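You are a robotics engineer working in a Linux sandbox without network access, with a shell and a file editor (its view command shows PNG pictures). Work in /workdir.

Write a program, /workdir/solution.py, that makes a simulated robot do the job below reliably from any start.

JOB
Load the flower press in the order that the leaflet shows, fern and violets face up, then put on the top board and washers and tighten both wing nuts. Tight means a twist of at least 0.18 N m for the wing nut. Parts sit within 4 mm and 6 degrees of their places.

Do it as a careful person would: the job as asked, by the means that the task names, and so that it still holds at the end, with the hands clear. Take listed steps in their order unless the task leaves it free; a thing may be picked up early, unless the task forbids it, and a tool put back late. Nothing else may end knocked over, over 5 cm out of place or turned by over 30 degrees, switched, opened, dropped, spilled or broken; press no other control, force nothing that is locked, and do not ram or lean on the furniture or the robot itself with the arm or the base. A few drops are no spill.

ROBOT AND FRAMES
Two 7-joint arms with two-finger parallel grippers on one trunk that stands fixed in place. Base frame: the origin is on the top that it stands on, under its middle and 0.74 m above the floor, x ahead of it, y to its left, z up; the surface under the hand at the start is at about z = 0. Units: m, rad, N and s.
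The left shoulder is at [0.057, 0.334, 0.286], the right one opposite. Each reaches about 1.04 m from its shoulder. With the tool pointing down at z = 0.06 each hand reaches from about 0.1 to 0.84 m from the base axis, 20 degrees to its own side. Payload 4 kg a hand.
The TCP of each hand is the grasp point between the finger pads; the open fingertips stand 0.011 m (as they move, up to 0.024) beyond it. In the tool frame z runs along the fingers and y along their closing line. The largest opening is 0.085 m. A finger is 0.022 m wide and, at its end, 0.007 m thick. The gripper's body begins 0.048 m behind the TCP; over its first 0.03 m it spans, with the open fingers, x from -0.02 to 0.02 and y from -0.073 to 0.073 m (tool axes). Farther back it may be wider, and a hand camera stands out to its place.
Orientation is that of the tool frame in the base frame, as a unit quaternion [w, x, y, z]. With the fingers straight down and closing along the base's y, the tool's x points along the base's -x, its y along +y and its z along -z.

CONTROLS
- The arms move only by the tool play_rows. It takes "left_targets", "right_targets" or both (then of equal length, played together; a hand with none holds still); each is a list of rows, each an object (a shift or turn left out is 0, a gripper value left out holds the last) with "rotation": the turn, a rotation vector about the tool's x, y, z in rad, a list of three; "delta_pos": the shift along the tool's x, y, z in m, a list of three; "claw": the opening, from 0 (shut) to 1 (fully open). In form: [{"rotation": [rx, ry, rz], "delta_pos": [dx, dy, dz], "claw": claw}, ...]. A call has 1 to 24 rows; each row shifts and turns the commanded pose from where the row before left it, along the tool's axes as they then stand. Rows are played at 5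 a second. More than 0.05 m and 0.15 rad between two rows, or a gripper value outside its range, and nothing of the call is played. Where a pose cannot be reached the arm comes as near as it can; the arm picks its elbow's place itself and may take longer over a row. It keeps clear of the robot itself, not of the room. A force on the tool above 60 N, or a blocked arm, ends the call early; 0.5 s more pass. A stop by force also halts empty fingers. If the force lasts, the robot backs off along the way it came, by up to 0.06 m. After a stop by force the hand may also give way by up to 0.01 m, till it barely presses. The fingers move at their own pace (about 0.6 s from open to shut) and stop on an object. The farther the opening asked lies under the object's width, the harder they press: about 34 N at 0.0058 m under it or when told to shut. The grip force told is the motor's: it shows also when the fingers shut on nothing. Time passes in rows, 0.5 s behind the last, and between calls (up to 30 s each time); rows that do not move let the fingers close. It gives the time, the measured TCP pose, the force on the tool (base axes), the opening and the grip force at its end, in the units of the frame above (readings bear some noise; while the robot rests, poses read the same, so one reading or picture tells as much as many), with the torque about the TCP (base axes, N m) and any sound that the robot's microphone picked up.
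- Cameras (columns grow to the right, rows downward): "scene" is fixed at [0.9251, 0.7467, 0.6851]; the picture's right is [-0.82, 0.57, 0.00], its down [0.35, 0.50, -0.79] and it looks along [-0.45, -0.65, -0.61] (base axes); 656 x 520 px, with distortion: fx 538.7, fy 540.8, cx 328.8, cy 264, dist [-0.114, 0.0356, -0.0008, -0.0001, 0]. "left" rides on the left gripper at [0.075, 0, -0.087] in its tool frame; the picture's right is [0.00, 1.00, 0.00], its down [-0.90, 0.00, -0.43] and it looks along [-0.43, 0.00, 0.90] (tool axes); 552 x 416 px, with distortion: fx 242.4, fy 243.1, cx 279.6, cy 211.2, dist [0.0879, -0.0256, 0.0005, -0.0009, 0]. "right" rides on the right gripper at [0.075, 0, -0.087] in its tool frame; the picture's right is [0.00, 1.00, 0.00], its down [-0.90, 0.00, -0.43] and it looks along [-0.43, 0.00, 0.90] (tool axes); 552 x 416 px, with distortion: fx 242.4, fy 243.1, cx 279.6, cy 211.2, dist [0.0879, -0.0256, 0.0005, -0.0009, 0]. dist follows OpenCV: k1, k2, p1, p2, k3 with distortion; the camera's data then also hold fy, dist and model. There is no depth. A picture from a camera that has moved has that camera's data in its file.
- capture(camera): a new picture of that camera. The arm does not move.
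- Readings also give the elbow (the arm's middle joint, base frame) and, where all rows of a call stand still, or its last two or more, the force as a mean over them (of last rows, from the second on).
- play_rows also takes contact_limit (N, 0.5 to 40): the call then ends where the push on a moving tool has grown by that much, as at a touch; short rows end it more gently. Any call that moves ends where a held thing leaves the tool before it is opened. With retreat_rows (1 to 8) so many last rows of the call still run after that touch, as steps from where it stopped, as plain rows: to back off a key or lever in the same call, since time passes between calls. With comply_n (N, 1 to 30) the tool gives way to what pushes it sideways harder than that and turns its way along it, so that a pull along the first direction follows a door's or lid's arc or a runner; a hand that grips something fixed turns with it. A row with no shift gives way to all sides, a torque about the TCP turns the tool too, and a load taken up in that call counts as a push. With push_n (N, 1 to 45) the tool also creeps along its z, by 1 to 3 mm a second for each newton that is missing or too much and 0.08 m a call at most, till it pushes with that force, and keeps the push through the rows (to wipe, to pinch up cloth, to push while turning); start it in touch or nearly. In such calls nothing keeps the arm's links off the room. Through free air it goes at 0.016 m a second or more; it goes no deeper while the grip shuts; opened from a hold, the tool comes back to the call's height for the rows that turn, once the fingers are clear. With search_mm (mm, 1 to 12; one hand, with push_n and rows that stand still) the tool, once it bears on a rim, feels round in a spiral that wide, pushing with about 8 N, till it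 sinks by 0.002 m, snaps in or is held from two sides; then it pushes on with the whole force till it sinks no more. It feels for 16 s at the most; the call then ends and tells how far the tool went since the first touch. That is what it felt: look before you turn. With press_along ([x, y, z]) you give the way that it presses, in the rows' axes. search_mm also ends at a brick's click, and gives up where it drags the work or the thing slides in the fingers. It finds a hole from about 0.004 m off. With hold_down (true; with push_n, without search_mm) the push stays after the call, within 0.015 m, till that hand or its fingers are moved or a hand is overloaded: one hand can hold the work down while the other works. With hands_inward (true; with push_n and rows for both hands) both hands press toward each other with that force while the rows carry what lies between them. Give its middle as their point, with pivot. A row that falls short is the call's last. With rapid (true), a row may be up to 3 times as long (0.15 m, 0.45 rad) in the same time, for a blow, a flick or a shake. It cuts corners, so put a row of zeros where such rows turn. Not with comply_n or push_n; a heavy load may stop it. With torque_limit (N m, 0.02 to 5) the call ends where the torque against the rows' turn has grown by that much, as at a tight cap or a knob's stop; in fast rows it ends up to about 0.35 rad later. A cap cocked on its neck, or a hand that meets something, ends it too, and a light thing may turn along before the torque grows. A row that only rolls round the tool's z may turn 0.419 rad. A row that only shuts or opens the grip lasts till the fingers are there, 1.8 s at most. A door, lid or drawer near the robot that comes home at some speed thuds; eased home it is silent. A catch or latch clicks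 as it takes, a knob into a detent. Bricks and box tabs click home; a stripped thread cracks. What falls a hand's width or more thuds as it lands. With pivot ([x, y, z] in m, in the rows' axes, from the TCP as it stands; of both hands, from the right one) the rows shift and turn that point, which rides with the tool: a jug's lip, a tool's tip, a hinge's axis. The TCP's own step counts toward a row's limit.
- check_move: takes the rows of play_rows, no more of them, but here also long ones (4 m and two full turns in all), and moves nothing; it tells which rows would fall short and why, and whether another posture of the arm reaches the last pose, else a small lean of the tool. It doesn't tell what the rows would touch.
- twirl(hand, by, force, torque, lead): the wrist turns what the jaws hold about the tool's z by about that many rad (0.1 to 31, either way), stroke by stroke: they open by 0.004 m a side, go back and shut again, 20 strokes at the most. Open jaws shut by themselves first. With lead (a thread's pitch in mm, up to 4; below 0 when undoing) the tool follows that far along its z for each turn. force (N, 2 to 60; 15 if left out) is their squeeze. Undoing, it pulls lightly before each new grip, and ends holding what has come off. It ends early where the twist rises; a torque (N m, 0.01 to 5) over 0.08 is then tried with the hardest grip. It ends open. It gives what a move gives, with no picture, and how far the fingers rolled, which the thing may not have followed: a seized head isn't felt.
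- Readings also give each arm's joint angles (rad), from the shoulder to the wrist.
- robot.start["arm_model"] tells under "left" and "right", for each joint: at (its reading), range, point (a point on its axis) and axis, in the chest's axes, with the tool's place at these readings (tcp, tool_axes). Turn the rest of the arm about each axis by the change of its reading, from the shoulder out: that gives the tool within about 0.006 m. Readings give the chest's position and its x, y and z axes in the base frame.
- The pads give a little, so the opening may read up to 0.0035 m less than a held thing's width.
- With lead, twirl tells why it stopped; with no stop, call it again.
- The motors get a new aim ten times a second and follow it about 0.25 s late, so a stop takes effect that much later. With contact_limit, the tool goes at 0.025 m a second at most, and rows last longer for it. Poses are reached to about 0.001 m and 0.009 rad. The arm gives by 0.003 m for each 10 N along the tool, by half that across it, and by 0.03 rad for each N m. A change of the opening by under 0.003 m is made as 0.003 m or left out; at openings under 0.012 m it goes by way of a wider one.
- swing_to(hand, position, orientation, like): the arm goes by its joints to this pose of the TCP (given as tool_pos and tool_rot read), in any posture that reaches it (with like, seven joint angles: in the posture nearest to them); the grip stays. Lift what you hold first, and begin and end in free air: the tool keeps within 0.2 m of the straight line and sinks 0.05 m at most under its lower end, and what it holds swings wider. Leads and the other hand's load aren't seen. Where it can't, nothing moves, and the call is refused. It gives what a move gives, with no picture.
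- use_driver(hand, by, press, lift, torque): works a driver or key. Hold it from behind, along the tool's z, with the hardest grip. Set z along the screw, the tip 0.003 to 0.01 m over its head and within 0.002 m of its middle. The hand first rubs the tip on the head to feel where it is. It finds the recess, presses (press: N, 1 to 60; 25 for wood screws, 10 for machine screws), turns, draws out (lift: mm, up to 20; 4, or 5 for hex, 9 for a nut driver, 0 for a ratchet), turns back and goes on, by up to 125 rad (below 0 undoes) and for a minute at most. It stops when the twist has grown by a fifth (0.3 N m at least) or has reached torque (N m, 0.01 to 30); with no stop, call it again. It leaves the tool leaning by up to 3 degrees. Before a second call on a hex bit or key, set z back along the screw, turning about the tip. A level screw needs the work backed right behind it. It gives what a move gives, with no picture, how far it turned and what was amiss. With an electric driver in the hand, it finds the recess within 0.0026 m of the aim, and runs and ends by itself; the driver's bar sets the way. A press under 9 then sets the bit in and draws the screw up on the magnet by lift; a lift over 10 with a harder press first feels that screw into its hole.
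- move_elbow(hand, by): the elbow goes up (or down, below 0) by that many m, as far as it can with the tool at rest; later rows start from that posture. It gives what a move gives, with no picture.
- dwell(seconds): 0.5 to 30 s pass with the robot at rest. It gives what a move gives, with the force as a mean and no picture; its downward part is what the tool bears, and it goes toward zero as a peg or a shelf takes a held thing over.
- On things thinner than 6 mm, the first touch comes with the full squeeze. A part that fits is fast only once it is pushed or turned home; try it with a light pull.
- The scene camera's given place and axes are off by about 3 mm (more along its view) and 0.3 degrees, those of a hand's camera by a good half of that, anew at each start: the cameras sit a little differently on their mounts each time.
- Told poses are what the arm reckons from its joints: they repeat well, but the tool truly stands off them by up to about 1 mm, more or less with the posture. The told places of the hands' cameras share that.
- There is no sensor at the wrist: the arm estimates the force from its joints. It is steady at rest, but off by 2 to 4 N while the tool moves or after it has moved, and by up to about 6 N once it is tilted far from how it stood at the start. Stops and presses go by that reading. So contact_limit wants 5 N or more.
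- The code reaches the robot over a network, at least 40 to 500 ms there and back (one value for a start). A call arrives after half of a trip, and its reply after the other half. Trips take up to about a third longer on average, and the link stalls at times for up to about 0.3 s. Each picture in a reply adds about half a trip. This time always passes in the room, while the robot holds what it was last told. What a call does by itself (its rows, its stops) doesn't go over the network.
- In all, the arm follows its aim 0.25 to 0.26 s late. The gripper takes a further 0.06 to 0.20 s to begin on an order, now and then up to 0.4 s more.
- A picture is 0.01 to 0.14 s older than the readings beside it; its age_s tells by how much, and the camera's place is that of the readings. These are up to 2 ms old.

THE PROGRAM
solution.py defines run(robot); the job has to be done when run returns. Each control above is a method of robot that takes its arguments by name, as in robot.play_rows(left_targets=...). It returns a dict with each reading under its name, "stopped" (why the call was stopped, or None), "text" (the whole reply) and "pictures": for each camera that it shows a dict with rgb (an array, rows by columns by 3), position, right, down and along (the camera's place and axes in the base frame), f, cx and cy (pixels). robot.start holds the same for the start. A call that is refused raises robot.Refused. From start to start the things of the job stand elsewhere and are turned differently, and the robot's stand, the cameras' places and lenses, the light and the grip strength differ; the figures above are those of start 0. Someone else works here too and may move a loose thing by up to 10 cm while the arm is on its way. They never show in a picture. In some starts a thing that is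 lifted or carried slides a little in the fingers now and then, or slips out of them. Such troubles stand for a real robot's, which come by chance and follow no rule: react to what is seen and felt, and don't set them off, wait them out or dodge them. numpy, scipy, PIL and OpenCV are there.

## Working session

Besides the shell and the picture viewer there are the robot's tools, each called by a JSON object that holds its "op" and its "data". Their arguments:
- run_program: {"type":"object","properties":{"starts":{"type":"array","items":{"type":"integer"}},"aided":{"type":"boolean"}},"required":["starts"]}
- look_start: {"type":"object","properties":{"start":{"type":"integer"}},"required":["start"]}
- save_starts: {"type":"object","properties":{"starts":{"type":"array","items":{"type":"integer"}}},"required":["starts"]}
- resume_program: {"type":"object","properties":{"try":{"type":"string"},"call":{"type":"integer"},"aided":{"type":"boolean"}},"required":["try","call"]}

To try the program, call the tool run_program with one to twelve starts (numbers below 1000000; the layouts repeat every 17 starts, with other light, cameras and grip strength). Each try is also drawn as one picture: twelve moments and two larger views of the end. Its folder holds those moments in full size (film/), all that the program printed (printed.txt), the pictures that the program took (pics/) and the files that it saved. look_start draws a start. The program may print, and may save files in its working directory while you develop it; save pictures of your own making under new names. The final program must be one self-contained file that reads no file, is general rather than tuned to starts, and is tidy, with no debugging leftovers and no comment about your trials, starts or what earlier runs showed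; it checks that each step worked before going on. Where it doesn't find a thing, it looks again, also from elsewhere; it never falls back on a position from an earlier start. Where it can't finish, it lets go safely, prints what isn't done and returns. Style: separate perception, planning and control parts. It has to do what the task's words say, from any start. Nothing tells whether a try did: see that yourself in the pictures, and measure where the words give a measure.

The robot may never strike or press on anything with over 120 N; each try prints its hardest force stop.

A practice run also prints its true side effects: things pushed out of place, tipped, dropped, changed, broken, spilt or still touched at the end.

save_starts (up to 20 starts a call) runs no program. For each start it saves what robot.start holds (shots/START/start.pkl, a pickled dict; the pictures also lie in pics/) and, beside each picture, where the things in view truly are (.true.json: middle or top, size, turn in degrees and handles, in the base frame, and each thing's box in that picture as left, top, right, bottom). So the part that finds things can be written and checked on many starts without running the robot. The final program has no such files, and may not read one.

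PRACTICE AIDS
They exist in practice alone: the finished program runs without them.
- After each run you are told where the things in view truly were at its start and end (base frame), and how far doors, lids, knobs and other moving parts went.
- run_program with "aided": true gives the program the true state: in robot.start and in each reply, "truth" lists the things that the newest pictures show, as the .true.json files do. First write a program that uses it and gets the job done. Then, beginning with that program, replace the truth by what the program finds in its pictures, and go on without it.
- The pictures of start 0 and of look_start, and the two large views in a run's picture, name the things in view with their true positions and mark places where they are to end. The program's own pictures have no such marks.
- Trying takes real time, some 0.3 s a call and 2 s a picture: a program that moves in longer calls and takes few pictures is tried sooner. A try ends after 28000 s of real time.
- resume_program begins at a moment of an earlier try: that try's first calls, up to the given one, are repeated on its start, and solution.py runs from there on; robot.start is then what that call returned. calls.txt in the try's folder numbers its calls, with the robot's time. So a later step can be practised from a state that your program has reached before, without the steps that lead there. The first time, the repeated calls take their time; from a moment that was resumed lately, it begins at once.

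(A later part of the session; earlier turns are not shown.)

```bash
cd /workdir; ls runs | tail -5; cat dev/exp9.py; cat /tmp/e9.txt | head -80; wc -l src/*.py
```

```text
034_start5
035_start0
035_start3
035_start4
035_start5

# ---- dev: washer on the bare table, with the real skills ----
def which():
    p=np.array(G['job'].scout.robot.start['left_tool_pos']); return min(IDS,key=lambda s:np.linalg.norm(p-IDS[s]))
def main(robot):
    job=Job(robot); job.persist(job.prepare); h=job.hands; L=job.layout
    job.scout.survey_racks(); arm=job.take_upright('washer',np.array([0.5,0,0]))
    cands=[np.array([x,y,0.]) for x in np.arange(0.25,0.72,0.02) for y in np.arange(-0.4,0.41,0.02)]
    def free(p):
        pts=p+np.vstack([ring(0.045,0),ring(0.02,0)])
        return L.ground_height(pts).max()<=0 and L.leaflet.to_local(p)[2]>0.15 and L.overhang(p)<-0.04
    spot=min((p for p in cands if free(p)),key=lambda p:np.linalg.norm(p-[0.5,0.1*arm.side,0]))
    def drop(arm):
        poses=[pose_for(arm.held,Body.level(*spot[:2],0.008,y)) for y in ALL_YAWS[::2]]
        o=begin(ranked([Option(arm,[raised(q,0.08)],[q]) for q in poses])); arm.go(o.work[0]); arm.let_go(); arm.rise(0.08)
    drop(arm); last=spot
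    rng=np.random.default_rng(which()); V=list(itertools.product((0,0.1,0.2,0.45),(0.0003,-0.0002,-0.0015),(0.0,0.0142,0.0152))); rng.shuffle(V)
    yaw0=arm.command[3]; w=0.018
    def st(): return f"z{(arm.pose[2]-G['z'])*1000:.1f} g{arm.gap*1000:.1f} f{arm.reading('finger_force')}"
    for pitch,hover,final in V:
        try:
            part=None
            for k in range(4):
                guess=Body.level(*last[:2],0,0,'washer'); h.scout.brass[:]=[guess]
                p1,p2=look_pairs(np.array([*last[:2],0.025,yaw0,0,0]))[0]; arm.go(p1,gap=0.065)
                with suppress(NotThere): part=h.measure_brass(arm,guess,p2)
                if part and part.kind=='washer' and part.tilt<0.2: break
                part=None; d=heading(yaw0+np.pi/2*(1+k)); p=np.array([*last[:2],0.035,yaw0,0,0])
                arm.go(raised(shifted(p,-0.02*d),0.03),gap=0.0); arm.go(shifted(p,-0.02*d)); arm.go(shifted(p,0.01*d),step=0.006); arm.rise(0.04)
            if part is None: T('### lost'); break
            c=last=part.position*[1,1,0]
            if np.linalg.norm(c-spot)>0.03:
                d=unit(spot-c); p=np.array([*c[:2],0.0235,np.arctan2(d[1],d[0])+np.pi/2,0,0]); p[3]=yaw0+wrap(p[3]-yaw0,np.pi)
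                arm.go(raised(p,0.02),gap=0.0); arm.lower(raised(p,-0.003),step=0.002); arm.go(shifted(raised(arm.command,-0.001),spot-c),step=0.01); arm.rise(0.05); last=spot; T('### dragged'); continue
            pose=np.array([c[0],c[1],0,yaw0,pitch,0]); A=tool_axes(pose); s=min((1,-1),key=lambda s:(A@[s*0.011,0,0])[2])
            corner=A@[s*0.011,0,fingertip_depth(w)]; back=(A@[s*(0.0085 if pitch<0.3 else 0.0098)*(pitch>0),0,fingertip_depth(w)])*[1,1,0]
            pose=shifted(pose,-back-corner[2]*UP)
            arm.go(raised(pose,0.03),gap=0.0235); arm.settle(raised(pose,0.008)); arm.lower(raised(pose,-0.009),step=0.0015)
            G['z']=z=arm.pose[2]+fingertip_depth(0.0165)-fingertip_depth(0.0235); goal=np.array([*pose[:2],z+hover,*pose[3:]])
            for _ in range(4):
                arm.go(goal)
                if hover<0 or abs(arm.pose[2]-goal[2])<0.0002: break
            log=[st()]
            for g in [0.0203,0.0172][:1 if final>0.0145 else 2]+[final]:
                arm.play([{'claw':g/MAX_GAP},{},{}])
            log.append(st()); out='ride' if arm.gap<0.001 or arm.pose[2]-z>0.0009 else 'flip' if arm.gap<0.005 else 'drop'
            if arm.gap>0.012:
                arm.hold(part,0.0)
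                try:
                    arm.go(raised(arm.command,0.006),step=0.002); log.append(st()); arm.rise(0.06); arm.rise(-0.02); h.watch_held(arm); out='OK'; log.append(st())
                    arm.go(shifted(raised(pose,0.003),spot-c)); last=spot
                except Trouble: pass
            arm.held=None; arm.set_gap(0.03); arm.command=arm.pose; arm.rise(0.04)
            T('###',out,pitch,hover,final,' | '.join(log)); print(out[0],end='')
        except Trouble as e: T('### trouble',e); arm.held=None; arm.command=arm.pose; arm.rise(0.03,gap=0.06)
G['main']=main
ride 0 -0.0002 0.0142 z-0.4 g24.0 f0.0 | z1.3 g14.0 f0.4 | z5.6 g14.0 f0.1
OK 0.45 -0.0015 0.0142 z-0.5 g23.2 f0.0 | z-0.4 g16.4 f19.2 | z4.1 g16.4 f18.4 | z44.0 g16.4 f18.1
OK 0.45 -0.0002 0.0 z-0.7 g23.2 f0.0 | z-0.4 g16.0 f33.5 | z5.8 g16.0 f33.5 | z45.2 g16.0 f33.8
drop 0 0.0003 0.0152 z-0.2 g23.6 f0.0 | z0.9 g15.6 f0.4 | z6.5 g15.6 f0.2
ride 0 -0.0002 0.0 z-0.3 g24.0 f0.1 | z1.1 g0.0 f23.9
OK 0.2 -0.0002 0.0 z-0.3 g23.2 f0.0 | z-0.0 g16.0 f34.0 | z5.7 g16.0 f34.1 | z45.8 g16.0 f33.5
OK 0.2 -0.0015 0.0152 z-0.4 g23.2 f0.1 | z-0.2 g16.4 f11.8 | z4.7 g16.4 f11.5 | z44.3 g16.4 f11.3
OK 0.2 0.0003 0.0152 z0.5 g23.2 f0.1 | z0.8 g15.2 f0.1 | z6.7 g15.2 f0.0 | z46.8 g15.2 f0.0
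OK 0.1 0.0003 0.0152 z-0.0 g23.2 f0.0 | z0.2 g16.4 f3.1 | z6.3 g16.4 f2.9 | z46.2 g16.4 f2.4
ride 0 0.0003 0.0142 z0.3 g23.2 f0.1 | z1.1 g14.4 f0.3 | z5.2 g14.4 f0.0
ride 0 0.0003 0.0 z0.2 g23.2 f0.1 | z0.9 g0.0 f25.6
ride 0.2 0.0003 0.0 z0.3 g23.6 f0.1 | z0.9 g0.0 f24.4
drop 0.45 0.0003 0.0142 z0.2 g23.6 f0.0 | z0.2 g16.4 f19.4 | z6.4 g16.4 f19.2
OK 0.1 0.0003 0.0142 z0.5 g23.2 f0.1 | z0.9 g14.4 f0.3 | z6.2 g14.0 f0.0 | z45.5 g14.0 f0.1
ride 0.1 0.0003 0.0 z0.3 g24.0 f0.0 | z0.9 g0.0 f24.3
ride 0 -0.0015 0.0 z-0.1 g23.6 f0.3 | z1.7 g1.6 f27.6
OK 0.45 -0.0015 0.0152 z-0.5 g24.0 f0.4 | z-0.4 g16.4 f2.6 | z3.9 g15.6 f0.0 | z44.4 g15.6 f0.0
dragged
ride 0 -0.0015 0.0152 z-0.4 g23.6 f0.1 | z1.3 g15.6 f0.1 | z4.6 g15.6 f0.0
OK 0.1 -0.0015 0.0142 z-0.4 g23.6 f0.0 | z-0.2 g16.4 f18.0 | z4.0 g16.4 f17.3 | z43.6 g16.4 f17.9
OK 0.2 -0.0002 0.0152 z-0.4 g23.6 f0.0 | z-0.1 g16.4 f3.8 | z6.3 g16.4 f3.3 | z45.7 g16.4 f3.7
ride 0.1 -0.0002 0.0 z-0.4 g23.6 f0.1 | z0.9 g0.0 f24.3
OK 0.45 -0.0002 0.0152 z-0.3 g23.6 f0.0 | z-0.0 g16.4 f2.5 | z6.4 g15.2 f0.0 | z45.9 g15.2 f0.1
OK 0.1 -0.0002 0.0142 z-0.6 g23.6 f0.1 | z1.4 g13.6 f0.0 | z7.3 g13.6 f0.1 | z47.1 g13.6 f0.0
ride 0 -0.0015 0.0142 z-0.4 g23.2 f0.0 | z1.5 g14.4 f0.2 | z7.2 g14.4 f0.0
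drop 0 -0.0002 0.0152 z-0.4 g23.2 f0.0 | z0.8 g15.2 f0.6 | z5.8 g15.2 f0.0
OK 0.1 -0.0015 0.0152 z-0.4 g23.6 f0.1 | z-0.3 g16.4 f2.6 | z4.2 g16.4 f2.4 | z44.9 g16.4 f3.6
OK 0.2 -0.0015 0.0142 z-0.4 g23.6 f0.0 | z-0.0 g16.4 f19.3 | z4.3 g16.4 f19.8 | z44.9 g16.4 f19.7
OK 0.1 -0.0002 0.0152 z-0.5 g24.0 f0.0 | z-0.2 g16.4 f3.6 | z5.5 g16.4 f3.3 | z45.8 g16.4 f3.9
OK 0.2 -0.0015 0.0 z-0.3 g23.6 f0.2 | z-0.2 g16.0 f31.2 | z4.8 g16.0 f31.6 | z44.5 g16.0 f32.1
OK 0.45 0.0003 0.0 z0.3 g23.6 f0.1 | z-0.2 g16.0 f34.1 | z6.6 g16.0 f33.6 | z45.6 g16.0 f33.3
OK 0.2 -0.0002 0.0142 z-0.4 g23.6 f0.2 | z-0.0 g16.0 f16.9 | z6.1 g16.0 f17.2 | z45.7 g16.0 f19.5
OK 0.45 0.0003 0.0152 z0.5 g23.6 f0.0 | z0.6 g15.6 f0.2 | z7.0 g15.6 f0.0 | z46.1 g15.6 f0.0
OK 0.45 -0.0015 0.0 z-0.4 g23.6 f0.0 | z-0.0 g16.4 f30.3 | z4.2 g16.4 f29.5 | z44.4 g16.4 f30.0
drop 0.1 -0.0015 0.0 z-0.3 g23.6 f0.6 | z-0.1 g16.0 f33.5
OK 0.45 -0.0002 0.0142 z-0.3 g23.6 f0.1 | z-0.0 g16.4 f19.3 | z5.7 g16.4 f19.3 | z45.6 g16.4 f19.2
OK 0.45 0.0003 0.0142 z0.4 g23.2 f0.0 | z1.1 g14.4 f0.2 | z6.8 g14.1 f0.0 | z46.4 g14.1 f0.0
ride 0.1 -0.0015 0.0152 z-0.4 g23.7 f0.1 | z1.3 g12.0 f0.0
ride 0.1 -0.0002 0.0 z-0.6 g24.0 f0.1 | z0.9 g0.0 f33.1
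ride 0.45 -0.0002 0.0 z-0.4 g23.7 f0.0 | z-0.2 g0.0 f34.4
OK 0.2 -0.0015 0.0142 z-0.5 g23.7 f0.0 | z0.5 g15.2 f0.8 | z4.4 g14.7 f0.0 | z44.9 g14.7 f0.1
ride 0.2 -0.0015 0.0 z-0.4 g23.7 f0.5 | z1.0 g0.0 f33.1
ride 0 -0.0002 0.0 z-0.6 g23.7 f0.0 | z0.9 g0.0 f32.8
ride 0.2 -0.0002 0.0 z-0.5 g23.7 f0.3 | z1.0 g0.0 f32.6
drop 0.1 0.0003 0.0152 z0.4 g23.7 f0.0 | z0.7 g15.7 f0.2 | z6.1 g15.7 f0.0
OK 0.45 -0.0015 0.0142 z-0.4 g23.7 f0.3 | z-0.2 g14.7 f1.0 | z4.9 g14.4 f0.0 | z44.3 g14.4 f0.1
ride 0 -0.0002 0.0142 z-0.4 g24.0 f0.2 | z1.3 g12.8 f0.0 | z5.5 g12.8 f0.0
OK 0.2 0.0003 0.0152 z0.5 g23.7 f0.0 | z0.8 g15.7 f0.0 | z6.6 g15.7 f0.1 | z46.4 g15.7 f0.1
ride 0 0.0003 0.0 z0.4 g23.7 f0.1 | z1.0 g0.0 f32.8
OK 0.2 -0.0002 0.0152 z-0.2 g23.2 f0.1 | z0.6 g15.2 f0.8 | z6.2 g15.2 f0.1 | z46.1 g15.2 f0.1
OK 0.45 -0.0002 0.0152 z-0.4 g23.7 f0.1 | z-0.2 g15.2 f0.1 | z5.8 g15.2 f0.1 | z45.7 g15.2 f0.1
drop 0.1 0.0003 0.0142 z0.4 g23.2 f0.0 | z0.7 g14.1 f0.0 | z6.5 g14.1 f0.0
OK 0.45 0.0003 0.0152 z0.4 g23.2 f0.1 | z0.4 g15.2 f0.1 | z6.6 g15.2 f0.1 | z46.3 g15.2 f0.1
ride 0.1 -0.0015 0.0 z-0.4 g24.0 f0.1 | z0.7 g0.0 f22.9
OK 0.45 -0.0015 0.0152 z-0.4 g23.7 f0.1 | z0.7 g14.7 f0.0 | z4.1 g14.7 f0.1 | z44.6 g14.7 f0.0
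OK 0.45 -0.0002 0.0142 z0.9 g23.7 f0.0 | z1.1 g14.1 f0.5 | z6.8 g14.1 f0.1 | z46.0 g14.1 f0.1
OK 0.2 -0.0002 0.0142 z-0.4 g24.0 f0.0 | z0.5 g15.2 f0.1 | z6.7 g15.2 f0.1 | z45.2 g15.2 f0.1
ride 0.1 -0.0002 0.0142 z-0.1 g23.2 f0.0 | z1.2 g12.5 f0.1 | z5.8 g15.2 f0.0
drop 0 -0.0015 0.0152 z-0.3 g23.2 f0.1 | z0.9 g15.2 f0.1 | z4.1 g15.2 f0.0
ride 0.1 0.0003 0.0 z0.4 g23.7 f0.1 | z1.2 g0.0 f32.9
ride 0.2 0.0003 0.0 z0.7 g23.2 f0.1 | z0.9 g0.0 f32.3
ride 0 -0.0015 0.0 z-0.4 g23.7 f0.0 | z1.0 g0.0 f33.1
ride 0 0.0003 0.0142 z0.3 g23.7 f0.0 | z1.2 g13.6 f0.0 | z5.6 g13.6 f0.1
OK 0.2 -0.0015 0.0152 z-0.3 g23.2 f0.0 | z0.4 g15.7 f1.0 | z4.5 g15.2 f0.1 | z44.7 g15.2 f0.0
ride 0 0.0003 0.0152 z0.7 g24.0 f0.1 | z1.3 g14.7 f0.0 | z6.6 g15.2 f0.1
ride 0.45 0.0003 0.0 z-0.1 g23.7 f0.0 | z1.1 g0.0 f32.8
ride 0.45 -0.0015 0.0 z-0.4 g23.7 f0.0 | z0.8 g0.0 f32.8
ride 0.1 -0.0015 0.0142 z-0.3 g23.7 f0.0 | z1.0 g12.5 f0.0 | z4.5 g12.5 f0.1
OK 0.1 -0.0002 0.0152 z-0.5 g23.7 f0.0 | z0.8 g15.2 f0.2 | z5.6 g15.2 f0.0 | z45.5 g15.2 f0.0
drop 0 -0.0015 0.0142 z-0.4 g24.0 f0.1 | z-0.2 g12.8 f0.3 | z4.0 g12.8 f0.0
drop 0 -0.0002 0.0152 z-0.3 g23.7 f0.0 | z0.7 g15.2 f0.7 | z6.0 g15.2 f0.1
OK 0.2 0.0003 0.0142 z0.3 g23.7 f0.0 | z0.9 g14.1 f0.2 | z6.9 g13.6 f0.1 | z46.1 g13.6 f0.1
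drop 0.1 0.0003 0.0142 z0.4 g23.5 f0.1 | z0.9 g15.0 f0.4 | z5.6 g14.3 f0.1
ride 0.45 -0.0015 0.0 z-0.4 g23.1 f0.1 | z0.6 g0.0 f12.2
ride 0 0.0003 0.0142 z0.5 g23.5 f0.0 | z1.4 g14.3 f0.0 | z6.4 g15.0 f0.0
ride 0.1 -0.0015 0.0142 z-0.4 g23.5 f0.2 | z1.0 g14.3 f0.0 | z4.1 g14.3 f0.1
OK 0.45 -0.0002 0.0 z-0.4 g23.5 f0.0 | z-0.2 g16.3 f21.7 | z5.2 g16.3 f22.0 | z45.4 g16.3 f21.8
ride 0 -0.0015 0.0152 z-0.4 g24.1 f0.1 | z1.3 g15.3 f0.1 | z4.6 g15.3 f0.1
OK 0.2 -0.0015 0.0152 z-0.3 g23.5 f0.1 | z-0.1 g16.3 f9.8 | z4.6 g16.3 f9.8 | z44.4 g16.3 f10.2
OK 0.45 0.0003 0.0152 z-0.2 g23.5 f0.0 | z-0.0 g16.3 f1.3 | z6.0 g16.3 f0.9 | z46.1 g16.3 f1.1
   187 src/00_common.py
   464 src/10_perception.py
   187 src/11_brass.py
   368 src/20_planning.py
   273 src/21_grasps.py
   379 src/30_control.py
   234 src/40_scout.py
   310 src/41_skills.py
   159 src/42_job.py
  2561 total
```

```bash
cd /workdir; cat src/41_skills.py
```

```text
# ======================================================================================
# The job: taking things and putting them on the press
# ======================================================================================

HOVER = 0.005                           # between the studs' tips and what is about to go over them
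PUSHING_GAP = 0.012                     # the fingers pass a stud, but not the washer on it
PROBES = [(0, 0), (0, 0), (1.3, 0), (-1.3, 0), (0, 1.1), (0, -1.1), (2.5, 0), (-2.5, 0)]    # mm, in tool axes


class Hands:
    """The skills: each one looks before it acts and raises Trouble when it does not work out."""

    def __init__(self, arms, layout, scout):
        self.arms, self.layout, self.scout = arms, layout, scout

    def lift(self, arm, thing, grasp):
        arm.close_on(grasp)
        arm.hold(thing, grasp.pinch)
        if grasp.feel:
            arm.go(raised(arm.command, 0.006), step=0.002)
        arm.go(raised(arm.command, 0.02), raised(arm.command, max(0.05, TRAVEL_HEIGHT - arm.command[2])))

    def take_layer(self, layer):
        """Takes the layer that is thought to lie there. Returns the arm, or None if the layer is on the stack."""
        layout, examined = self.layout, False
        plain = layer in layout.layers
        for _ in range(5):
            layout.layers[:] = [other for other in layout.layers if other is not layer]
            if not plain and not examined:
                layer, examined = self.scout.examine_layer(layer), True
                if layout.note_if_seated(layer):
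                    return None
            options = [Option(arm, [raised(grasp.pose, 0.085)], [grasp.pose], grasp.cost, grasp.opening)
                       for grasp in layer_grasps(layer, layout) for arm in self.arms]
            arm = begin(ranked(options)).arm
            view = arm.look()
            seen = recognise_box([view], layout.leaflet, layer, LYING + [0, 0, 0.004, 0, 0, 0])
            if examined and seen is None:
                raise NotThere(f"the {layer.kind} is not where it was")
            layer, plain = seen or layer, seen and seen.score > 0.8
            if not (plain or examined):
                continue
            if layer.kind in ("fern blotter", "violet blotter") and not shows_its_print(view, layer):
                raise Trouble(f"the {layer.kind} lies face down")
            for grasp in sorted(layer_grasps(layer, layout), key=lambda grasp: grasp.cost):
                if (alike(raised(grasp.pose, 0.085), arm.command, 0.025, 0.12)
                        and arm.planner(grasp.opening).allows(grasp.pose, at_work=True)):
                    self.lift(arm, layer, grasp)
                    return arm
        raise Trouble(f"the {layer.kind} cannot be taken as it lies")

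    def first_looks(self, spot):
        looks = [np.array([*(middle_of(spot) + 0.015 * UP), yaw, pitch, 0])
                 for yaw in ALL_YAWS for pitch in (0, 0.35, -0.35, 0.7)]
        return [Option(arm, pair, cost=40 * abs(look[4]) + 2 * rank, gap=0.065)
                for look in looks for arm in self.arms for rank, pair in enumerate(look_pairs(look))]

    def take_brass(self, spot, kind):
        """Takes the washer or nut that is thought to lie there. Returns the arm, or None if it is on a stud."""
        part, options = spot, self.first_looks(spot)
        for looks in range(7):
            option = begin(ranked(options))
            arm, part = option.arm, self.measure_brass(option.arm, part, option.free[1])
            if part.kind != kind:
                raise NotThere(f"this is no {kind}")
            if self.layout.note_if_seated(part):
                self.scout.brass.remove(part)
                return None
            options, at_hand = [], []
            for grasp in brass_grasps(part, self.layout):
                work, pairs = [grasp.pose, raised(grasp.pose, 0.03)], look_pairs(grasp.pose)
                options += [Option(hand, pair, work, grasp.cost + 2 * rank, 0.065)
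                            for hand in self.arms for rank, pair in enumerate(pairs)]
                if alike(pairs[0][1], arm.command, 0.03, 0.2):
                    at_hand.append(Option(arm, [], work, grasp.cost - 15 * (1 + looks), grasp.opening, grasp))
            best = next(feasible(ranked(options + at_hand)), None)
            if best in at_hand:
                self.scout.brass.remove(part)
                if kind == "washer" and abs(part.position[2] - PEG_COLLAR) < 0.004:
                    self.layout.pegs.append(part.position + 0.004 * UP)
                self.lift(arm, part, best.detail)
                return arm
            if best is None:
                self.sweep_free(part)
                options = self.first_looks(part)
        raise Trouble(f"the {kind} cannot be taken as it lies")

    def sweep_free(self, part):
        """Pushes a part that the fingers cannot get at to where they can."""
        option = begin(ranked([Option(arm, [raised(start, 0.06)], [start, end, raised(end, 0.07)], cost, SWEEP_GAP)
                               for cost, start, end in sweeps(part, self.layout) for arm in self.arms]))
        start, end = option.work[:2]
        option.arm.sweep(start, end)
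        part.position = part.position + 0.7 * (end - start)[:3]

    def measure_brass(self, arm, guess, second_pose):
        """Looks at a brass part from here and from a second pose, and notes what it is and how it lies."""
        known = self.scout.brass
        known.remove(guess)
        expected = middle_of(guess)
        views = [arm.look()]
        spots = [spot for spot in self.scout.brass_spots(views[0], min(expected[2], BASE_SIZE[2]))
                 if spot.score > 0.2 and apart(spot, guess) < 0.13 and all(apart(spot, part) > 0.012 for part in known)]
        if spots:
            found = middle_of(min(spots, key=lambda spot: apart(spot, guess)))
            follow = shifted(second_pose, found - expected)
            if np.linalg.norm(found - expected) > 0.012 and arm.planner().allows(follow):
                second_pose = follow
            arm.go(second_pose)
            views = [view.behind(*self.layout.fitted_spaces()) for view in (views[0], arm.look())]
            part = self.layout.settled(fit_brass(views, found), views[1].eye)
            if part.score > 0.6:
                known.append(part)
                return part
        raise NotThere("no brass part lies where one was expected")

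    def hand_over(self, giver):
        """Passes a nut that is held by its foot to the other hand, which takes it by its wing tips. Returns that arm."""
        taker, hold, options = giver.other, tip_hold(giver.held), []
        for cost, pose in meeting_poses(giver.side):
            taking = next(ranked([Option(taker, [backed(pose, 0.07)], [pose], gap=NUT_SPAN + 0.014)]), None)
            if taking:
                offered = pose_for(giver.held, hold.carried_by(tool_frame(pose)))
                options.append(Option(giver, [offered, backed(offered, 0.07)], cost=cost, detail=taking))
        begin(iter([begin(ranked(options)).detail]), together=True)
        self.watch_held(giver)
        nut = giver.held.carried_by(giver.frame)
        taker.take_over(pose_for(hold, nut), NUT_SPAN)
        taker.hold(nut, WING_TIP_HEIGHT)
        giver.let_go(0.008)
        giver.go(backed(giver.command, 0.07))
        return taker

    def watch_held(self, arm):
        """Looks at what the hand holds and follows a slide. Returns the view, and how far the thing had slid."""
        view, before = arm.look(), arm.held
        guess = before.carried_by(view.tool)
        if before.kind in LAYER_SIZE:
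            thing = fit_box([view], guess, HELD)
            found = thing.score > 0.45
        else:
            washers = [corners_of(self.layout.seat("washer", self.layout.stack_top, end)) for end in (0, 1)]
            thing = follow_brass(view.behind(*washers * (before.kind == "wing nut")), guess)
            found = thing.score > 0.5
        if not found:
            raise BadGrip(f"the {before.kind} does not sit in the fingers as it should")
        arm.held = thing.seen_from(view.tool)
        return view.behind(corners_of(thing)), np.linalg.norm(corners_of(thing) - corners_of(guess), axis=1).max()

    def pose_over(self, arm, underside, end, turned):
        return pose_for(arm.held, self.layout.seat(arm.held.kind, underside, end, turned))

    def carry_to_press(self, arm, final_height, end):
        """Measures the press and brings what the hand holds above it. Returns the turn that it will go on with."""
        for _ in range(3):
            press, options = self.layout.press, []
            for turned in np.pi / 2 * np.arange(4):
                hover, down = (self.pose_over(arm, height, end, turned) for height in (STUD_TOP + HOVER, final_height))
                if abs(wrap(hover[3] - press.yaw, np.pi)) < np.pi / 4:
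                    outward = end is not None and heading(hover[3]) @ (hover[:3] - press.position) < 0
                    lookouts = cross_lookouts(press) if end is None else [press_lookout(press, hover[3])]
                    options += [Option(arm, [lookout, raised(hover, 0.025)], [hover, down],
                                       10 * outward + 6 * (rank > 1), detail=turned) for rank, lookout in enumerate(lookouts)]
            turned = begin(ranked(options)).detail
            if self.scout.measure_press(self.watch_held(arm)[0]):
                arm.travel(self.pose_over(arm, STUD_TOP + HOVER + 0.025, end, turned))
                return turned
            if self.layout.press is press:
                break
        raise Trouble("the press is not where it was")

    def thread_on(self, arm, final_height, end, turned):
        """Lowers what the hand holds over the studs, aiming anew and feeling round if it misses, and lets go."""
        is_brass = end is not None
        for attempt, probe in enumerate(PROBES):
            arm.go(self.pose_over(arm, STUD_TOP + HOVER, end, turned))
            self.watch_held(arm)
            aside = arm.frame.axes @ [*probe, 0] / 1000
            arm.settle(shifted(self.pose_over(arm, STUD_TOP + HOVER, end, turned), aside))
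            goal = shifted(self.pose_over(arm, final_height, end, turned), aside)
            if arm.lower(goal, step=0.003) > 0.002 and is_brass and arm.lower(goal, step=0.003) > 0.005 and attempt > 1:
                arm.feel_round()
            short = arm.pose[2] - goal[2]
            if self.has_gone_on(arm, short):
                arm.let_go()
                arm.go(raised(arm.command, 0.03), raised(arm.command, TRAVEL_HEIGHT - arm.command[2]))
                return
            if is_brass and short > 0.003:
                arm.note_miss()
            arm.rise(0.016 if short < 0.005 else HOVER)
        raise Trouble(f"the {arm.held.kind} does not go over the studs")

    def has_gone_on(self, arm, short):
        """Whether the held thing is over the studs, now that the hand is this much short of its goal."""
        if arm.held.kind in LAYER_SIZE:
            return short < 0.005
        view, slide = self.watch_held(arm)
        if arm.held.kind == "washer":
            return slide < 0.004 and short < 0.005
        return slide < 0.004 and (short < 0.002 or short < 0.007 and stud_in_bore(view, arm.held.carried_by(view.tool)))

    def release_height(self, arm):
        """As low over the stack as the underside of a held thing gets without the fingertips touching."""
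        underside = -LAYER_SIZE[arm.held.kind][2] if arm.held.kind in LAYER_SIZE else 0.0
        overhang = underside - arm.held.to_local(fingertip_points(arm.gap))[:, 2].min()
        return self.layout.stack_top + 0.001 + (0.0 if arm.held.kind == "top board" else max(overhang, 0.0))

    def place_layer(self, arm):
        turned = self.carry_to_press(arm, self.release_height(arm), None)
        self.thread_on(arm, self.release_height(arm), None, turned)

    def place_brass(self, arm, end):
        is_nut = arm.held.kind == "wing nut"
        final_height = STUD_TOP - FREE_RUN - 0.002 if is_nut else self.release_height(arm)
        turned = self.carry_to_press(arm, final_height, end)
        self.scout.pinpoint_stud(self.watch_held(arm)[0], end, is_nut)
        self.thread_on(arm, final_height, end, turned)

    def seen_on_stud(self, views, kind, end):
        """The washer or the nut on a stud, if these views show it there; else None."""
        layout = self.layout
        if kind == "washer":
            guesses = [layout.seat(kind, layout.stack_top, end)]
        else:
            guesses = [layout.seat(kind, height, end, turned) for turned in ALL_YAWS[:12]
                       for height in (STUD_TOP - FREE_RUN - 0.001, layout.stack_top + WASHER_THICKNESS)]
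        patches = [Patch(view, middle_of(guesses[0])) for view in views]
        guess = max(guesses, key=lambda guess: sum(patch.support(guess) for patch in patches))
        part = refine_brass(patches, guess, np.array([0.002, 0.002, 0.002, 0, 0, 0.2 * (kind != "washer")]))
        wings = part.to_world([[(side * out, 0, up) for out, up in (WING_OUTLINE[2:5] * 0.9)] for side in (1, -1)])
        has_wings = kind == "washer" or patches[0].evidence_at(wings).mean(axis=1).min() > -0.2
        return part if part.score > 0.45 and has_wings and apart(part, guess) < 0.006 else None

    def is_on_stud(self, arm, view, kind, end):
        """Whether this arm's view shows such a part on the stud. A washer that has caught on it is pushed down."""
        part, seat = self.seen_on_stud([view], kind, end), self.layout.seat(kind, self.layout.stack_top, end)
        if part and kind == "washer" and part.position[2] > seat.position[2] + 0.0035:
            tips = seat.position + (0.003 + fingertip_depth(PUSHING_GAP)) * UP
            poses = [np.array([*tips, yaw, 0, 0]) for yaw in ALL_YAWS]
            option = begin(ranked([Option(arm, [raised(pose, 0.04)], [pose], gap=PUSHING_GAP) for pose in poses]))
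            arm.straddle(Grasp(option.work[0], PUSHING_GAP, PUSHING_GAP))
            arm.rise(0.04)
        return bool(part)

    def put_aside(self, arm):
        """Sets what the hand holds down on a rack; a nut upright, or so that the next grasp can do that."""
        with suppress(BadGrip):
            self.watch_held(arm)
        others = [part.position for part in self.scout.brass]
        ways = (nut_set_downs(arm.held, arm.gap, self.layout, others) if arm.held.kind == "wing nut"
                else flat_set_downs(arm.held, self.layout, others))
        self.set_down(arm, begin(ranked([Option(arm, [raised(pose, 0.06)], [pose], cost) for cost, pose in ways])).work[0])

    def set_down(self, arm, pose):
        arm.go(raised(pose, 0.02))
        arm.lower(raised(pose, -0.001), step=0.002)
        thing = arm.held.carried_by(arm.frame)
        (self.layout.layers if thing.kind in LAYER_SIZE else self.scout.brass).append(thing)
        arm.let_go()
        arm.go(raised(arm.command, 0.03), raised(arm.command, 0.07))

    def stop_options(self, holder, end):
        press, stud = self.layout.press, studs_of(self.layout.press)[end]
        poses = stop_poses(self.layout, stud)
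        planner = Planner(holder.side, holder.kinematics, Layout(), turning_sweep(holder.other.side, stud), STOP_GAP)
        return [Option(holder, [press_lookout(press, press.yaw + turned), raised(pose, 0.06)], [pose],
                       20 * abs(pose[4]) + 1500 * max(0.0, 0.04 - room), STOP_GAP)
                for pose, room in zip(poses, planner.clearance(poses, at_work=True)) if room > 0 for turned in (0, np.pi)]

    def steady_press(self, end):
        """Sets one hand's fingers as a stop for the press, clear of the nut at this end. Returns that arm."""
        layout = self.layout
        for _ in range(3):
            press, option = layout.press, begin(ranked([option for arm in self.arms for option in self.stop_options(arm, end)]))
            holder = option.arm
            if self.scout.measure_press(holder.look()):
                stop = tool_frame(option.work[0]).seen_from(press).carried_by(layout.press)
                pose = tool_pose(stop.position, stop.axes)
                holder.travel(raised(pose, 0.06), work=[pose])
                holder.lift_elbow()
                holder.straddle(Grasp(pose, STOP_GAP, STOP_GAP))
                return holder
        raise Trouble("the press does not stay in its place")

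    def measure_nut_on_stud(self, worker, end):
        above = studs_of(self.layout.press)[end] + 0.02 * UP
        options = [Option(worker, pair, cost=6 * rank, gap=0.06) for yaw in ALL_YAWS[::2]
                   for rank, pair in enumerate(look_pairs(np.array([*above, yaw, 0, 0])))]
        second_pose = begin(ranked(options, together=True), together=True).free[1]
        views = [worker.look()]
        worker.go(second_pose)
        nut = self.seen_on_stud(views + [worker.look()], "wing nut", end)
        if nut is None:
            raise NotThere("the wing nut is not on its stud")
        return nut

    def tighten_nut(self, worker, end):
        nut = self.measure_nut_on_stud(worker, end)
        strokes = nut_strokes(nut, self.layout.stack_top + WASHER_THICKNESS, worker.side)
        option = begin(ranked([Option(worker, [raised(first, 0.04)], stroke, cost, NUT_GAP, first)
                               for cost, first, stroke in strokes], together=True), together=True)
        worker.straddle(Grasp(option.detail, 2 * HUB_RADIUS, NUT_GAP))
        worker.turn_tight(option.detail[3] - option.work[-1][3] - FEELING_TURN)
        worker.let_go(NUT_GAP - worker.gap)
        worker.command = worker.pose
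        with suppress(Trouble):
            worker.rise(0.06)
            worker.park()
```

```bash
cd /workdir; cat src/30_control.py
```

```text
# ======================================================================================
# Control: the arms
# ======================================================================================

MAX_ROWS = 24
TOUCH_FORCE = 7.0
PRELOAD = 0.0007                     # how far under the ground sliding fingertips are aimed
TIGHT_TWIST = 0.35                   # twice what the job asks for, as the reading is rough
LOOSE_TWIST = 0.10
FEELING_STEP = 0.08
MOST_STROKES = 24
MOST_OPTIONS = 30
PARK_BEARING, PARK_DISTANCE = 0.8, 0.38


def rows_along(poses):
    """Rows for play_rows that lead through these poses."""
    axes = tool_axes(poses)
    return [{"delta_pos": (axes[i].T @ (poses[i + 1, :3] - poses[i, :3])).tolist(),
             "rotation": Rotation.from_matrix(axes[i].T @ axes[i + 1]).as_rotvec().tolist()}
            for i in range(len(poses) - 1)]


class Arm:
    """One arm with its camera. Rows are relative to the commanded pose, so that pose is tracked here."""

    def __init__(self, robot, name, readings, layout):
        self.robot, self.name, self.readings, self.layout = robot, name, readings, layout
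        self.side = SIDES[name]
        self.kinematics = Kinematics(readings["arm_model"][name], readings["chest position"])
        self.offset = np.zeros(3)       # from the tool's readings to where its camera's told place puts it
        self.command = np.zeros(6)
        self.command = self.pose
        self.mount = np.zeros(6)        # how the camera sits off its told place
        self.held = None                # what the fingers hold, in tool axes
        self.parked = False
        self.attempt = 0                # how often the present step has failed
        self.other = None

    def reading(self, name):
        return self.readings[f"{self.name}_{name}"]

    @property
    def pose(self):
        w, x, y, z = self.reading("tool_rot")
        axes = Rotation.from_quat([x, y, z, w]).as_matrix()
        return tool_pose(self.reading("tool_pos") + self.offset, axes, self.command[3])

    @property
    def frame(self):
        return tool_frame(self.pose)

    @property
    def gap(self):
        return self.reading("finger_gap")

    @property
    def twist(self):
        return self.reading("wrist_torque")[2]

    @property
    def joints(self):
        return np.array(self.reading("joint angles"))

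    @property
    def roll(self):
        return np.pi - self.joints[6]

    def capsules(self):
        """The arm as it stands, for the other arm to keep clear of."""
        frame, root, spheres = self.frame, shoulder(self.side), hand_spheres(self.gap)[:-4]
        elbow, wrist = np.array(self.reading("elbow")), frame.to_world([0, 0, -HAND_LENGTH])
        links = [(root * [1, 1, 0], root, 0.048), (root, elbow, 0.047), (elbow, wrist, 0.047),
                 (wrist, frame.to_world([0, 0, -0.17]), 0.047)]
        return links + [(at, at, radius) for at, radius in zip(frame.to_world(spheres[:, :3]), spheres[:, 3])]

    def planner(self, gap=None, alone=False):
        """A planner for this arm; alone, it assumes that the other arm will be parked."""
        others, root = self.other.capsules(), shoulder(-self.side)
        if alone:
            others = [others[0], (root, root + [0.09, 0.0, 0.41], 0.05)]
        load = self.held if self.held and self.held.kind in LAYER_SIZE else None
        return Planner(self.side, self.kinematics, self.layout, others, gap or self.gap, load)

    def look(self):
        view = View(self.robot.capture(camera=self.name)["pictures"][self.name])
        view.tool = TOOL_IN_CAMERA.carried_by(view.camera)
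        correction = 0.5 * (view.tool.position - self.pose[:3])
        self.offset, self.command = self.offset + correction, shifted(self.command, correction)
        view.camera = view.camera.moved(self.mount[:3], self.mount[3:])
        return view.behind(*(view.tool.to_world(part) for part in finger_parts(self.gap)))

    def call(self, control, **arguments):
        try:
            reply = getattr(self.robot, control)(**arguments)
        except self.robot.Refused as refusal:
            raise Trouble(f"the {self.name} arm refused {control}: {refusal}") from refusal
        self.readings.update(reply)
        stopped = reply["stopped"] or ""
        arm = self.other if f"{self.other.name} hand" in stopped else self
        if arm.held and "left the tool" in stopped:
            kind, arm.held, self.command = arm.held.kind, None, self.pose
            raise Trouble(f"the {kind} slipped out of the {arm.name} hand")
        return reply

    def play(self, rows, **options):
        return self.call("play_rows", **{f"{self.name}_targets": rows}, **options)

    def move(self, waypoints, gap=None, step=ROW_SHIFT, **options):
        """Moves along straight legs. Returns why the move was stopped, or None."""
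        self.parked = False
        poses = path_poses([self.command, *waypoints], step)
        if len(poses) == 1:
            poses = np.array([self.command, waypoints[-1]])
        rows = rows_along(poses)
        if gap is not None:
            rows[0]["claw"] = gap / MAX_GAP
        for first in range(0, len(rows), MAX_ROWS):
            stopped = self.play(rows[first:first + MAX_ROWS], **options)["stopped"]
            self.command = poses[min(first + MAX_ROWS, len(rows))].copy()
            error = self.pose - self.command
            if stopped or np.linalg.norm(error[:3]) > 0.012 or np.abs(error[3:]).max() > 0.06:
                self.command = self.pose
                return stopped or "it fell short"
        self.command += error * np.repeat([0.9 if np.linalg.norm(error[:3]) > 0.0015 else 0.5, 0.3], 3)
        return None

    def go(self, *poses, gap=None, **options):
        """Goes straight through these nearby poses."""
        stopped = self.move([near_to(self.command, pose) for pose in poses], gap, **options)
        if stopped:
            raise Trouble(f"the {self.name} arm was stopped: {stopped}")

    def rise(self, height, gap=None):
        self.go(raised(self.command, height), gap=gap)

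    def get_clear(self):
        """Lifts the hand off the table, aslant if the way straight up is barred."""
        for aside in [np.zeros(3), *ring(0.04, 0, 8)]:
            goal = shifted(self.command, aside + (TRAVEL_HEIGHT - self.command[2]) * UP)
            if self.command[2] < TRAVEL_HEIGHT - 0.015 and (not aside.any() or self.can_follow([goal])):
                self.move([goal])

    def settle(self, pose):
        """Goes to a nearby pose as exactly as the arm can."""
        for _ in range(5):
            self.go(pose)
            error = self.pose - near_to(self.command, pose)
            if np.linalg.norm(error[:2]) < 0.0005 and abs(error[3]) < 0.006:
                break

    def lower(self, pose, step=0.005):
        """Goes down to a nearby pose, but stops at a touch. Returns how far above that pose it is."""
        self.move([near_to(self.command, pose)], step=step, contact_limit=TOUCH_FORCE)
        return self.pose[2] - pose[2]

    def feel_round(self):
        """Presses down lightly and searches in a spiral till what the hand holds sinks in."""
        self.play([{}, {}], push_n=4, search_mm=5, press_along=(-UP @ self.frame.axes).tolist())
        self.command = self.pose

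    def can_follow(self, waypoints):
        """Asks the robot whether the arm would get along this way."""
        coarseness = max(1.0, path_rows([self.command, *waypoints]) / 18)
        poses = path_poses([self.command, *waypoints], ROW_SHIFT * coarseness, ROW_TURN * coarseness)
        return len(poses) == 1 or "every row is in reach" in self.robot.check_move(
            **{f"{self.name}_targets": rows_along(poses)})["text"]

    def approaches(self, free, work=(), gap=None, alone=False):
        return self.planner(max(self.gap, gap or 0.0), alone).approaches(self.command, self.joints, free, work)

    def travel(self, *free, work=(), gap=None):
        """Goes to the first of these poses by a free way, and such that it can go on to the others and to the work."""
        self.lift_elbow()
        for waypoints in self.approaches(free, work, gap):
            if self.can_follow(waypoints):
                stopped = self.move(waypoints, gap)
                if stopped:
                    raise Trouble(f"the {self.name} arm was stopped: {stopped}")
                return
        raise NoWay(f"the {self.name} arm finds no free way")

    def lift_elbow(self):
        """Brings an elbow that has swung aside back up."""
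        sag = reference_posture(self.side, self.pose[None])[0][0] - self.reading("elbow")
        if np.linalg.norm(sag) > 0.08 and sag[2] > 0.01 and self.pose[2] > 0.08:
            self.call("move_elbow", hand=self.name, by=float(sag[2]))
            self.command = self.pose

    def park(self, on_its_own=False):
        """Takes the hand up and aside, out of the other hand's way and of the scene camera's view."""
        if self.parked:
            return
        bearing = self.side * PARK_BEARING
        place = (shoulder(self.side) + PARK_DISTANCE * heading(bearing)) * [1, 1, 0] + HIGH_TRAVEL * UP
        for roll in (np.clip(self.roll, 2.0, 2 * np.pi - 2.0), np.pi, self.roll):
            with suppress(NoWay):
                self.travel(np.array([*place, bearing + self.side * roll, 0, 0]))
                self.parked = True
                return
        if on_its_own or self.other.parked:
            raise NoWay(f"the {self.name} arm cannot get out of the way")
        self.other.park(on_its_own=True)
        self.park()

    def set_gap(self, gap):
        self.play([{"claw": gap / MAX_GAP}])

    def shut(self, width, squeeze=0.0, pause=0):
        """Closes the fingers on something of this width, in small steps so as not to knock it away."""
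        gaps = max(squeeze, width - 0.0043) + 0.0031 * np.arange(3, -1, -1)
        self.play([row for gap in [*gaps[gaps < self.gap - 0.003], squeeze] for row in [{"claw": gap / MAX_GAP}] + [{}] * pause])
        self.play([{}, {}])

    def straddle(self, grasp):
        """Goes down to a grasp from just above it, with open fingers."""
        self.go(raised(grasp.pose, 0.022), gap=grasp.opening)
        self.settle(raised(grasp.pose, 0.022))
        if self.lower(raised(grasp.pose, 0.003 * grasp.feel)) > 0.003:
            self.rise(0.05)
            raise Trouble("the fingers met something")

    def close_on(self, grasp):
        """Takes hold. For a thin thing on level ground, the fingertips slide on that ground as they shut."""
        self.straddle(grasp)
        if grasp.feel:
            self.lower(raised(grasp.pose, -0.009), step=0.0015)
            self.rise(fingertip_depth(grasp.width) - fingertip_depth(grasp.opening) - PRELOAD)
        self.shut(grasp.width, grasp.squeeze, pause=3 * grasp.feel)
        if abs(self.gap - grasp.width) > 0.004:
            self.set_gap(grasp.opening)
            self.rise(0.05)
            raise Trouble("the fingers did not shut on it squarely")

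    def take_over(self, pose, width):
        """Goes in along the fingers and shuts them on what the other hand holds."""
        self.settle(backed(pose, 0.035))
        blocked = self.move([near_to(self.command, pose)], step=0.005, contact_limit=TOUCH_FORCE)
        if not blocked:
            self.shut(width)
        if blocked or abs(self.gap - width) > 0.003:
            self.set_gap(width + 0.014)
            self.go(backed(self.command, 0.07))
            raise Trouble("the hand did not get hold of what the other one offered")

    def sweep(self, start, end):
        """Goes down round a thing with open fingers and pushes it along the ground."""
        self.go(raised(start, 0.022))
        if self.lower(start) < 0.003:
            self.move([near_to(self.command, end)], step=0.005, contact_limit=TOUCH_FORCE)
            self.go(shifted(self.command, 0.004 * unit(start[:3] - end[:3])))
        self.rise(0.06)

    def spin(self, angle, gap=None, step=0.4, **options):
        """Sets the fingers, then turns them clockwise about their axis. Returns why that was stopped, or None."""
        count = int(np.ceil(abs(angle) / step))
        rows = [{"claw": gap / MAX_GAP}] if gap is not None else []
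        stopped = self.play(rows + [{"rotation": [0.0, 0.0, angle / count]}] * count, **options)["stopped"]
        self.command[3] -= angle / 2 if stopped else angle
        if stopped:
            self.command = self.pose
        return stopped

    def feels_tight(self, room, idle):
        """Turns on against a nut in small steps. Returns whether it then bears well over the twist that is asked for."""
        twists = [0.0]
        for _ in range(int(room / FEELING_STEP)):
            self.spin(FEELING_STEP)
            twists.append(self.twist - idle)
            if twists[-1] > 1.5 * TIGHT_TWIST or min(twists[-2:]) > TIGHT_TWIST:
                return True
            if len(twists) > 3 and np.mean(twists[-3:]) < LOOSE_TWIST:
                break
        return False

    def turn_tight(self, first_stroke):
        """Turns the nut between the fingers by half turns, pushing its wings, till it is tight."""
        last_yaw, idle = self.command[3] - first_stroke, [self.twist]
        for _ in range(MOST_STROKES):
            if self.command[3] < last_yaw + 0.1:
                if self.spin(self.command[3] - last_yaw - np.pi, NUT_GAP):
                    raise Trouble("the hand cannot turn back round the wing nut")
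                idle.append(self.twist)
            resisted = self.spin(self.command[3] - last_yaw, 0.0, torque_limit=TIGHT_TWIST)
            if self.gap < HUB_RADIUS:
                raise NotThere("there is no wing nut between the fingers")
            if resisted or self.gap > 2 * HUB_RADIUS + 0.0015 or self.twist - np.median(idle) > 2 * LOOSE_TWIST:
                if self.feels_tight(self.command[3] - last_yaw + FEELING_TURN, np.median(idle)):
                    return
            else:
                idle.append(self.twist)
        raise Trouble("the wing nut does not get tight")

    def hold(self, thing, pinch):
        """Notes what the fingers have shut on; they have centred it."""
        held = thing.seen_from(self.frame)
        held.position = held.position - [0, held.to_world(pinch * UP)[1], 0]
        if thing.kind == "washer":
            held = held.moved(np.zeros(3), np.arctan2(*(held.axes.T @ [-1, 0, 0])[1::-1]) * UP)
        elif thing.kind == "wing nut" and by_its_foot(held):
            flat = np.cross(UP, held.axes.T @ [0, np.sign(held.axes[1, 2]), 0])
            held = held.moved(pinch * UP, flat).moved(-pinch * UP, np.zeros(3))
        self.held = held

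    def note_miss(self):
        """The held part has come down on a stud's tip, which tells how far from the camera it really is."""
        part = self.held.carried_by(self.frame)
        ray = middle_of(part) - self.frame.to_world(CAMERA_OFFSET)
        part.position = part.position + ray / ray[2] * np.clip(STUD_TOP - 0.0005 - part.position[2], -0.005, 0.005)
        self.held = part.seen_from(self.frame)

    def let_go(self, spare=0.014):
        self.held = None
        self.set_gap(min(MAX_GAP, self.gap + spare))
        self.play([{}])


@dataclass(eq=False)
class Option:
    """One way to do a step. It begins at the first of the free poses and goes on to those at the work."""
    arm: Arm
    free: list
    work: list = field(default_factory=list)
    cost: float = 0.0
    gap: float = None
    detail: object = None


def ranked(options, together=False):
    """Yields the options whose poses the arms can take, the best first.

    Each new attempt at a step favours other arms and yaws than the one before.
    """
    @cache
    def planner(arm, gap):
        return arm.planner(gap, alone=not together)

    def price(option):
        arm = option.arm
        poses = option.free + option.work
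        variety = 8 * min(arm.attempt, 3) * np.cos(poses[-1][3] + arm.side + 2.4 * arm.attempt)
        return (option.cost + variety + planner(arm, option.gap).effort(arm.command, arm.roll, option.free or poses[:1])
                + reach_strain(arm.side, poses[-1]) + 15 * (arm.parked and not arm.other.parked))

    for option in sorted(options, key=price):
        checks = planner(option.arm, option.gap)
        if all(checks.allows(np.array(poses), poses is option.work) for poses in (option.free, option.work) if poses):
            yield option


def feasible(options, together=False):
    """Yields those of these options that the arm has a way to. It does not try again near where it has failed."""
    failed = []
    for option in options:
        arm, ends = option.arm, np.array(option.free + option.work)[[0, -1]]
        if any(other is arm and all(map(alike, ends, poses)) for other, poses in failed):
            continue
        if (next(arm.approaches(option.free, option.work, option.gap, not (together or arm.other.parked)), None)
                if option.free else arm.planner(option.gap).can_work(arm.command, arm.joints, option.work)):
            yield option
        failed.append((arm, ends))
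        if len(failed) > MOST_OPTIONS:
            return


def begin(options, together=False):
    """Takes an arm to the beginning of the first of these options that it can get to, and returns that one.

    The other arm is parked first, unless the two are to work together.
    """
    for option in feasible(options, together):
        with suppress(NoWay):
            if not together:
                option.arm.other.park()
            option.arm.travel(*option.free, work=option.work, gap=option.gap)
            return option
    raise NoWay("no arm can get there")
```

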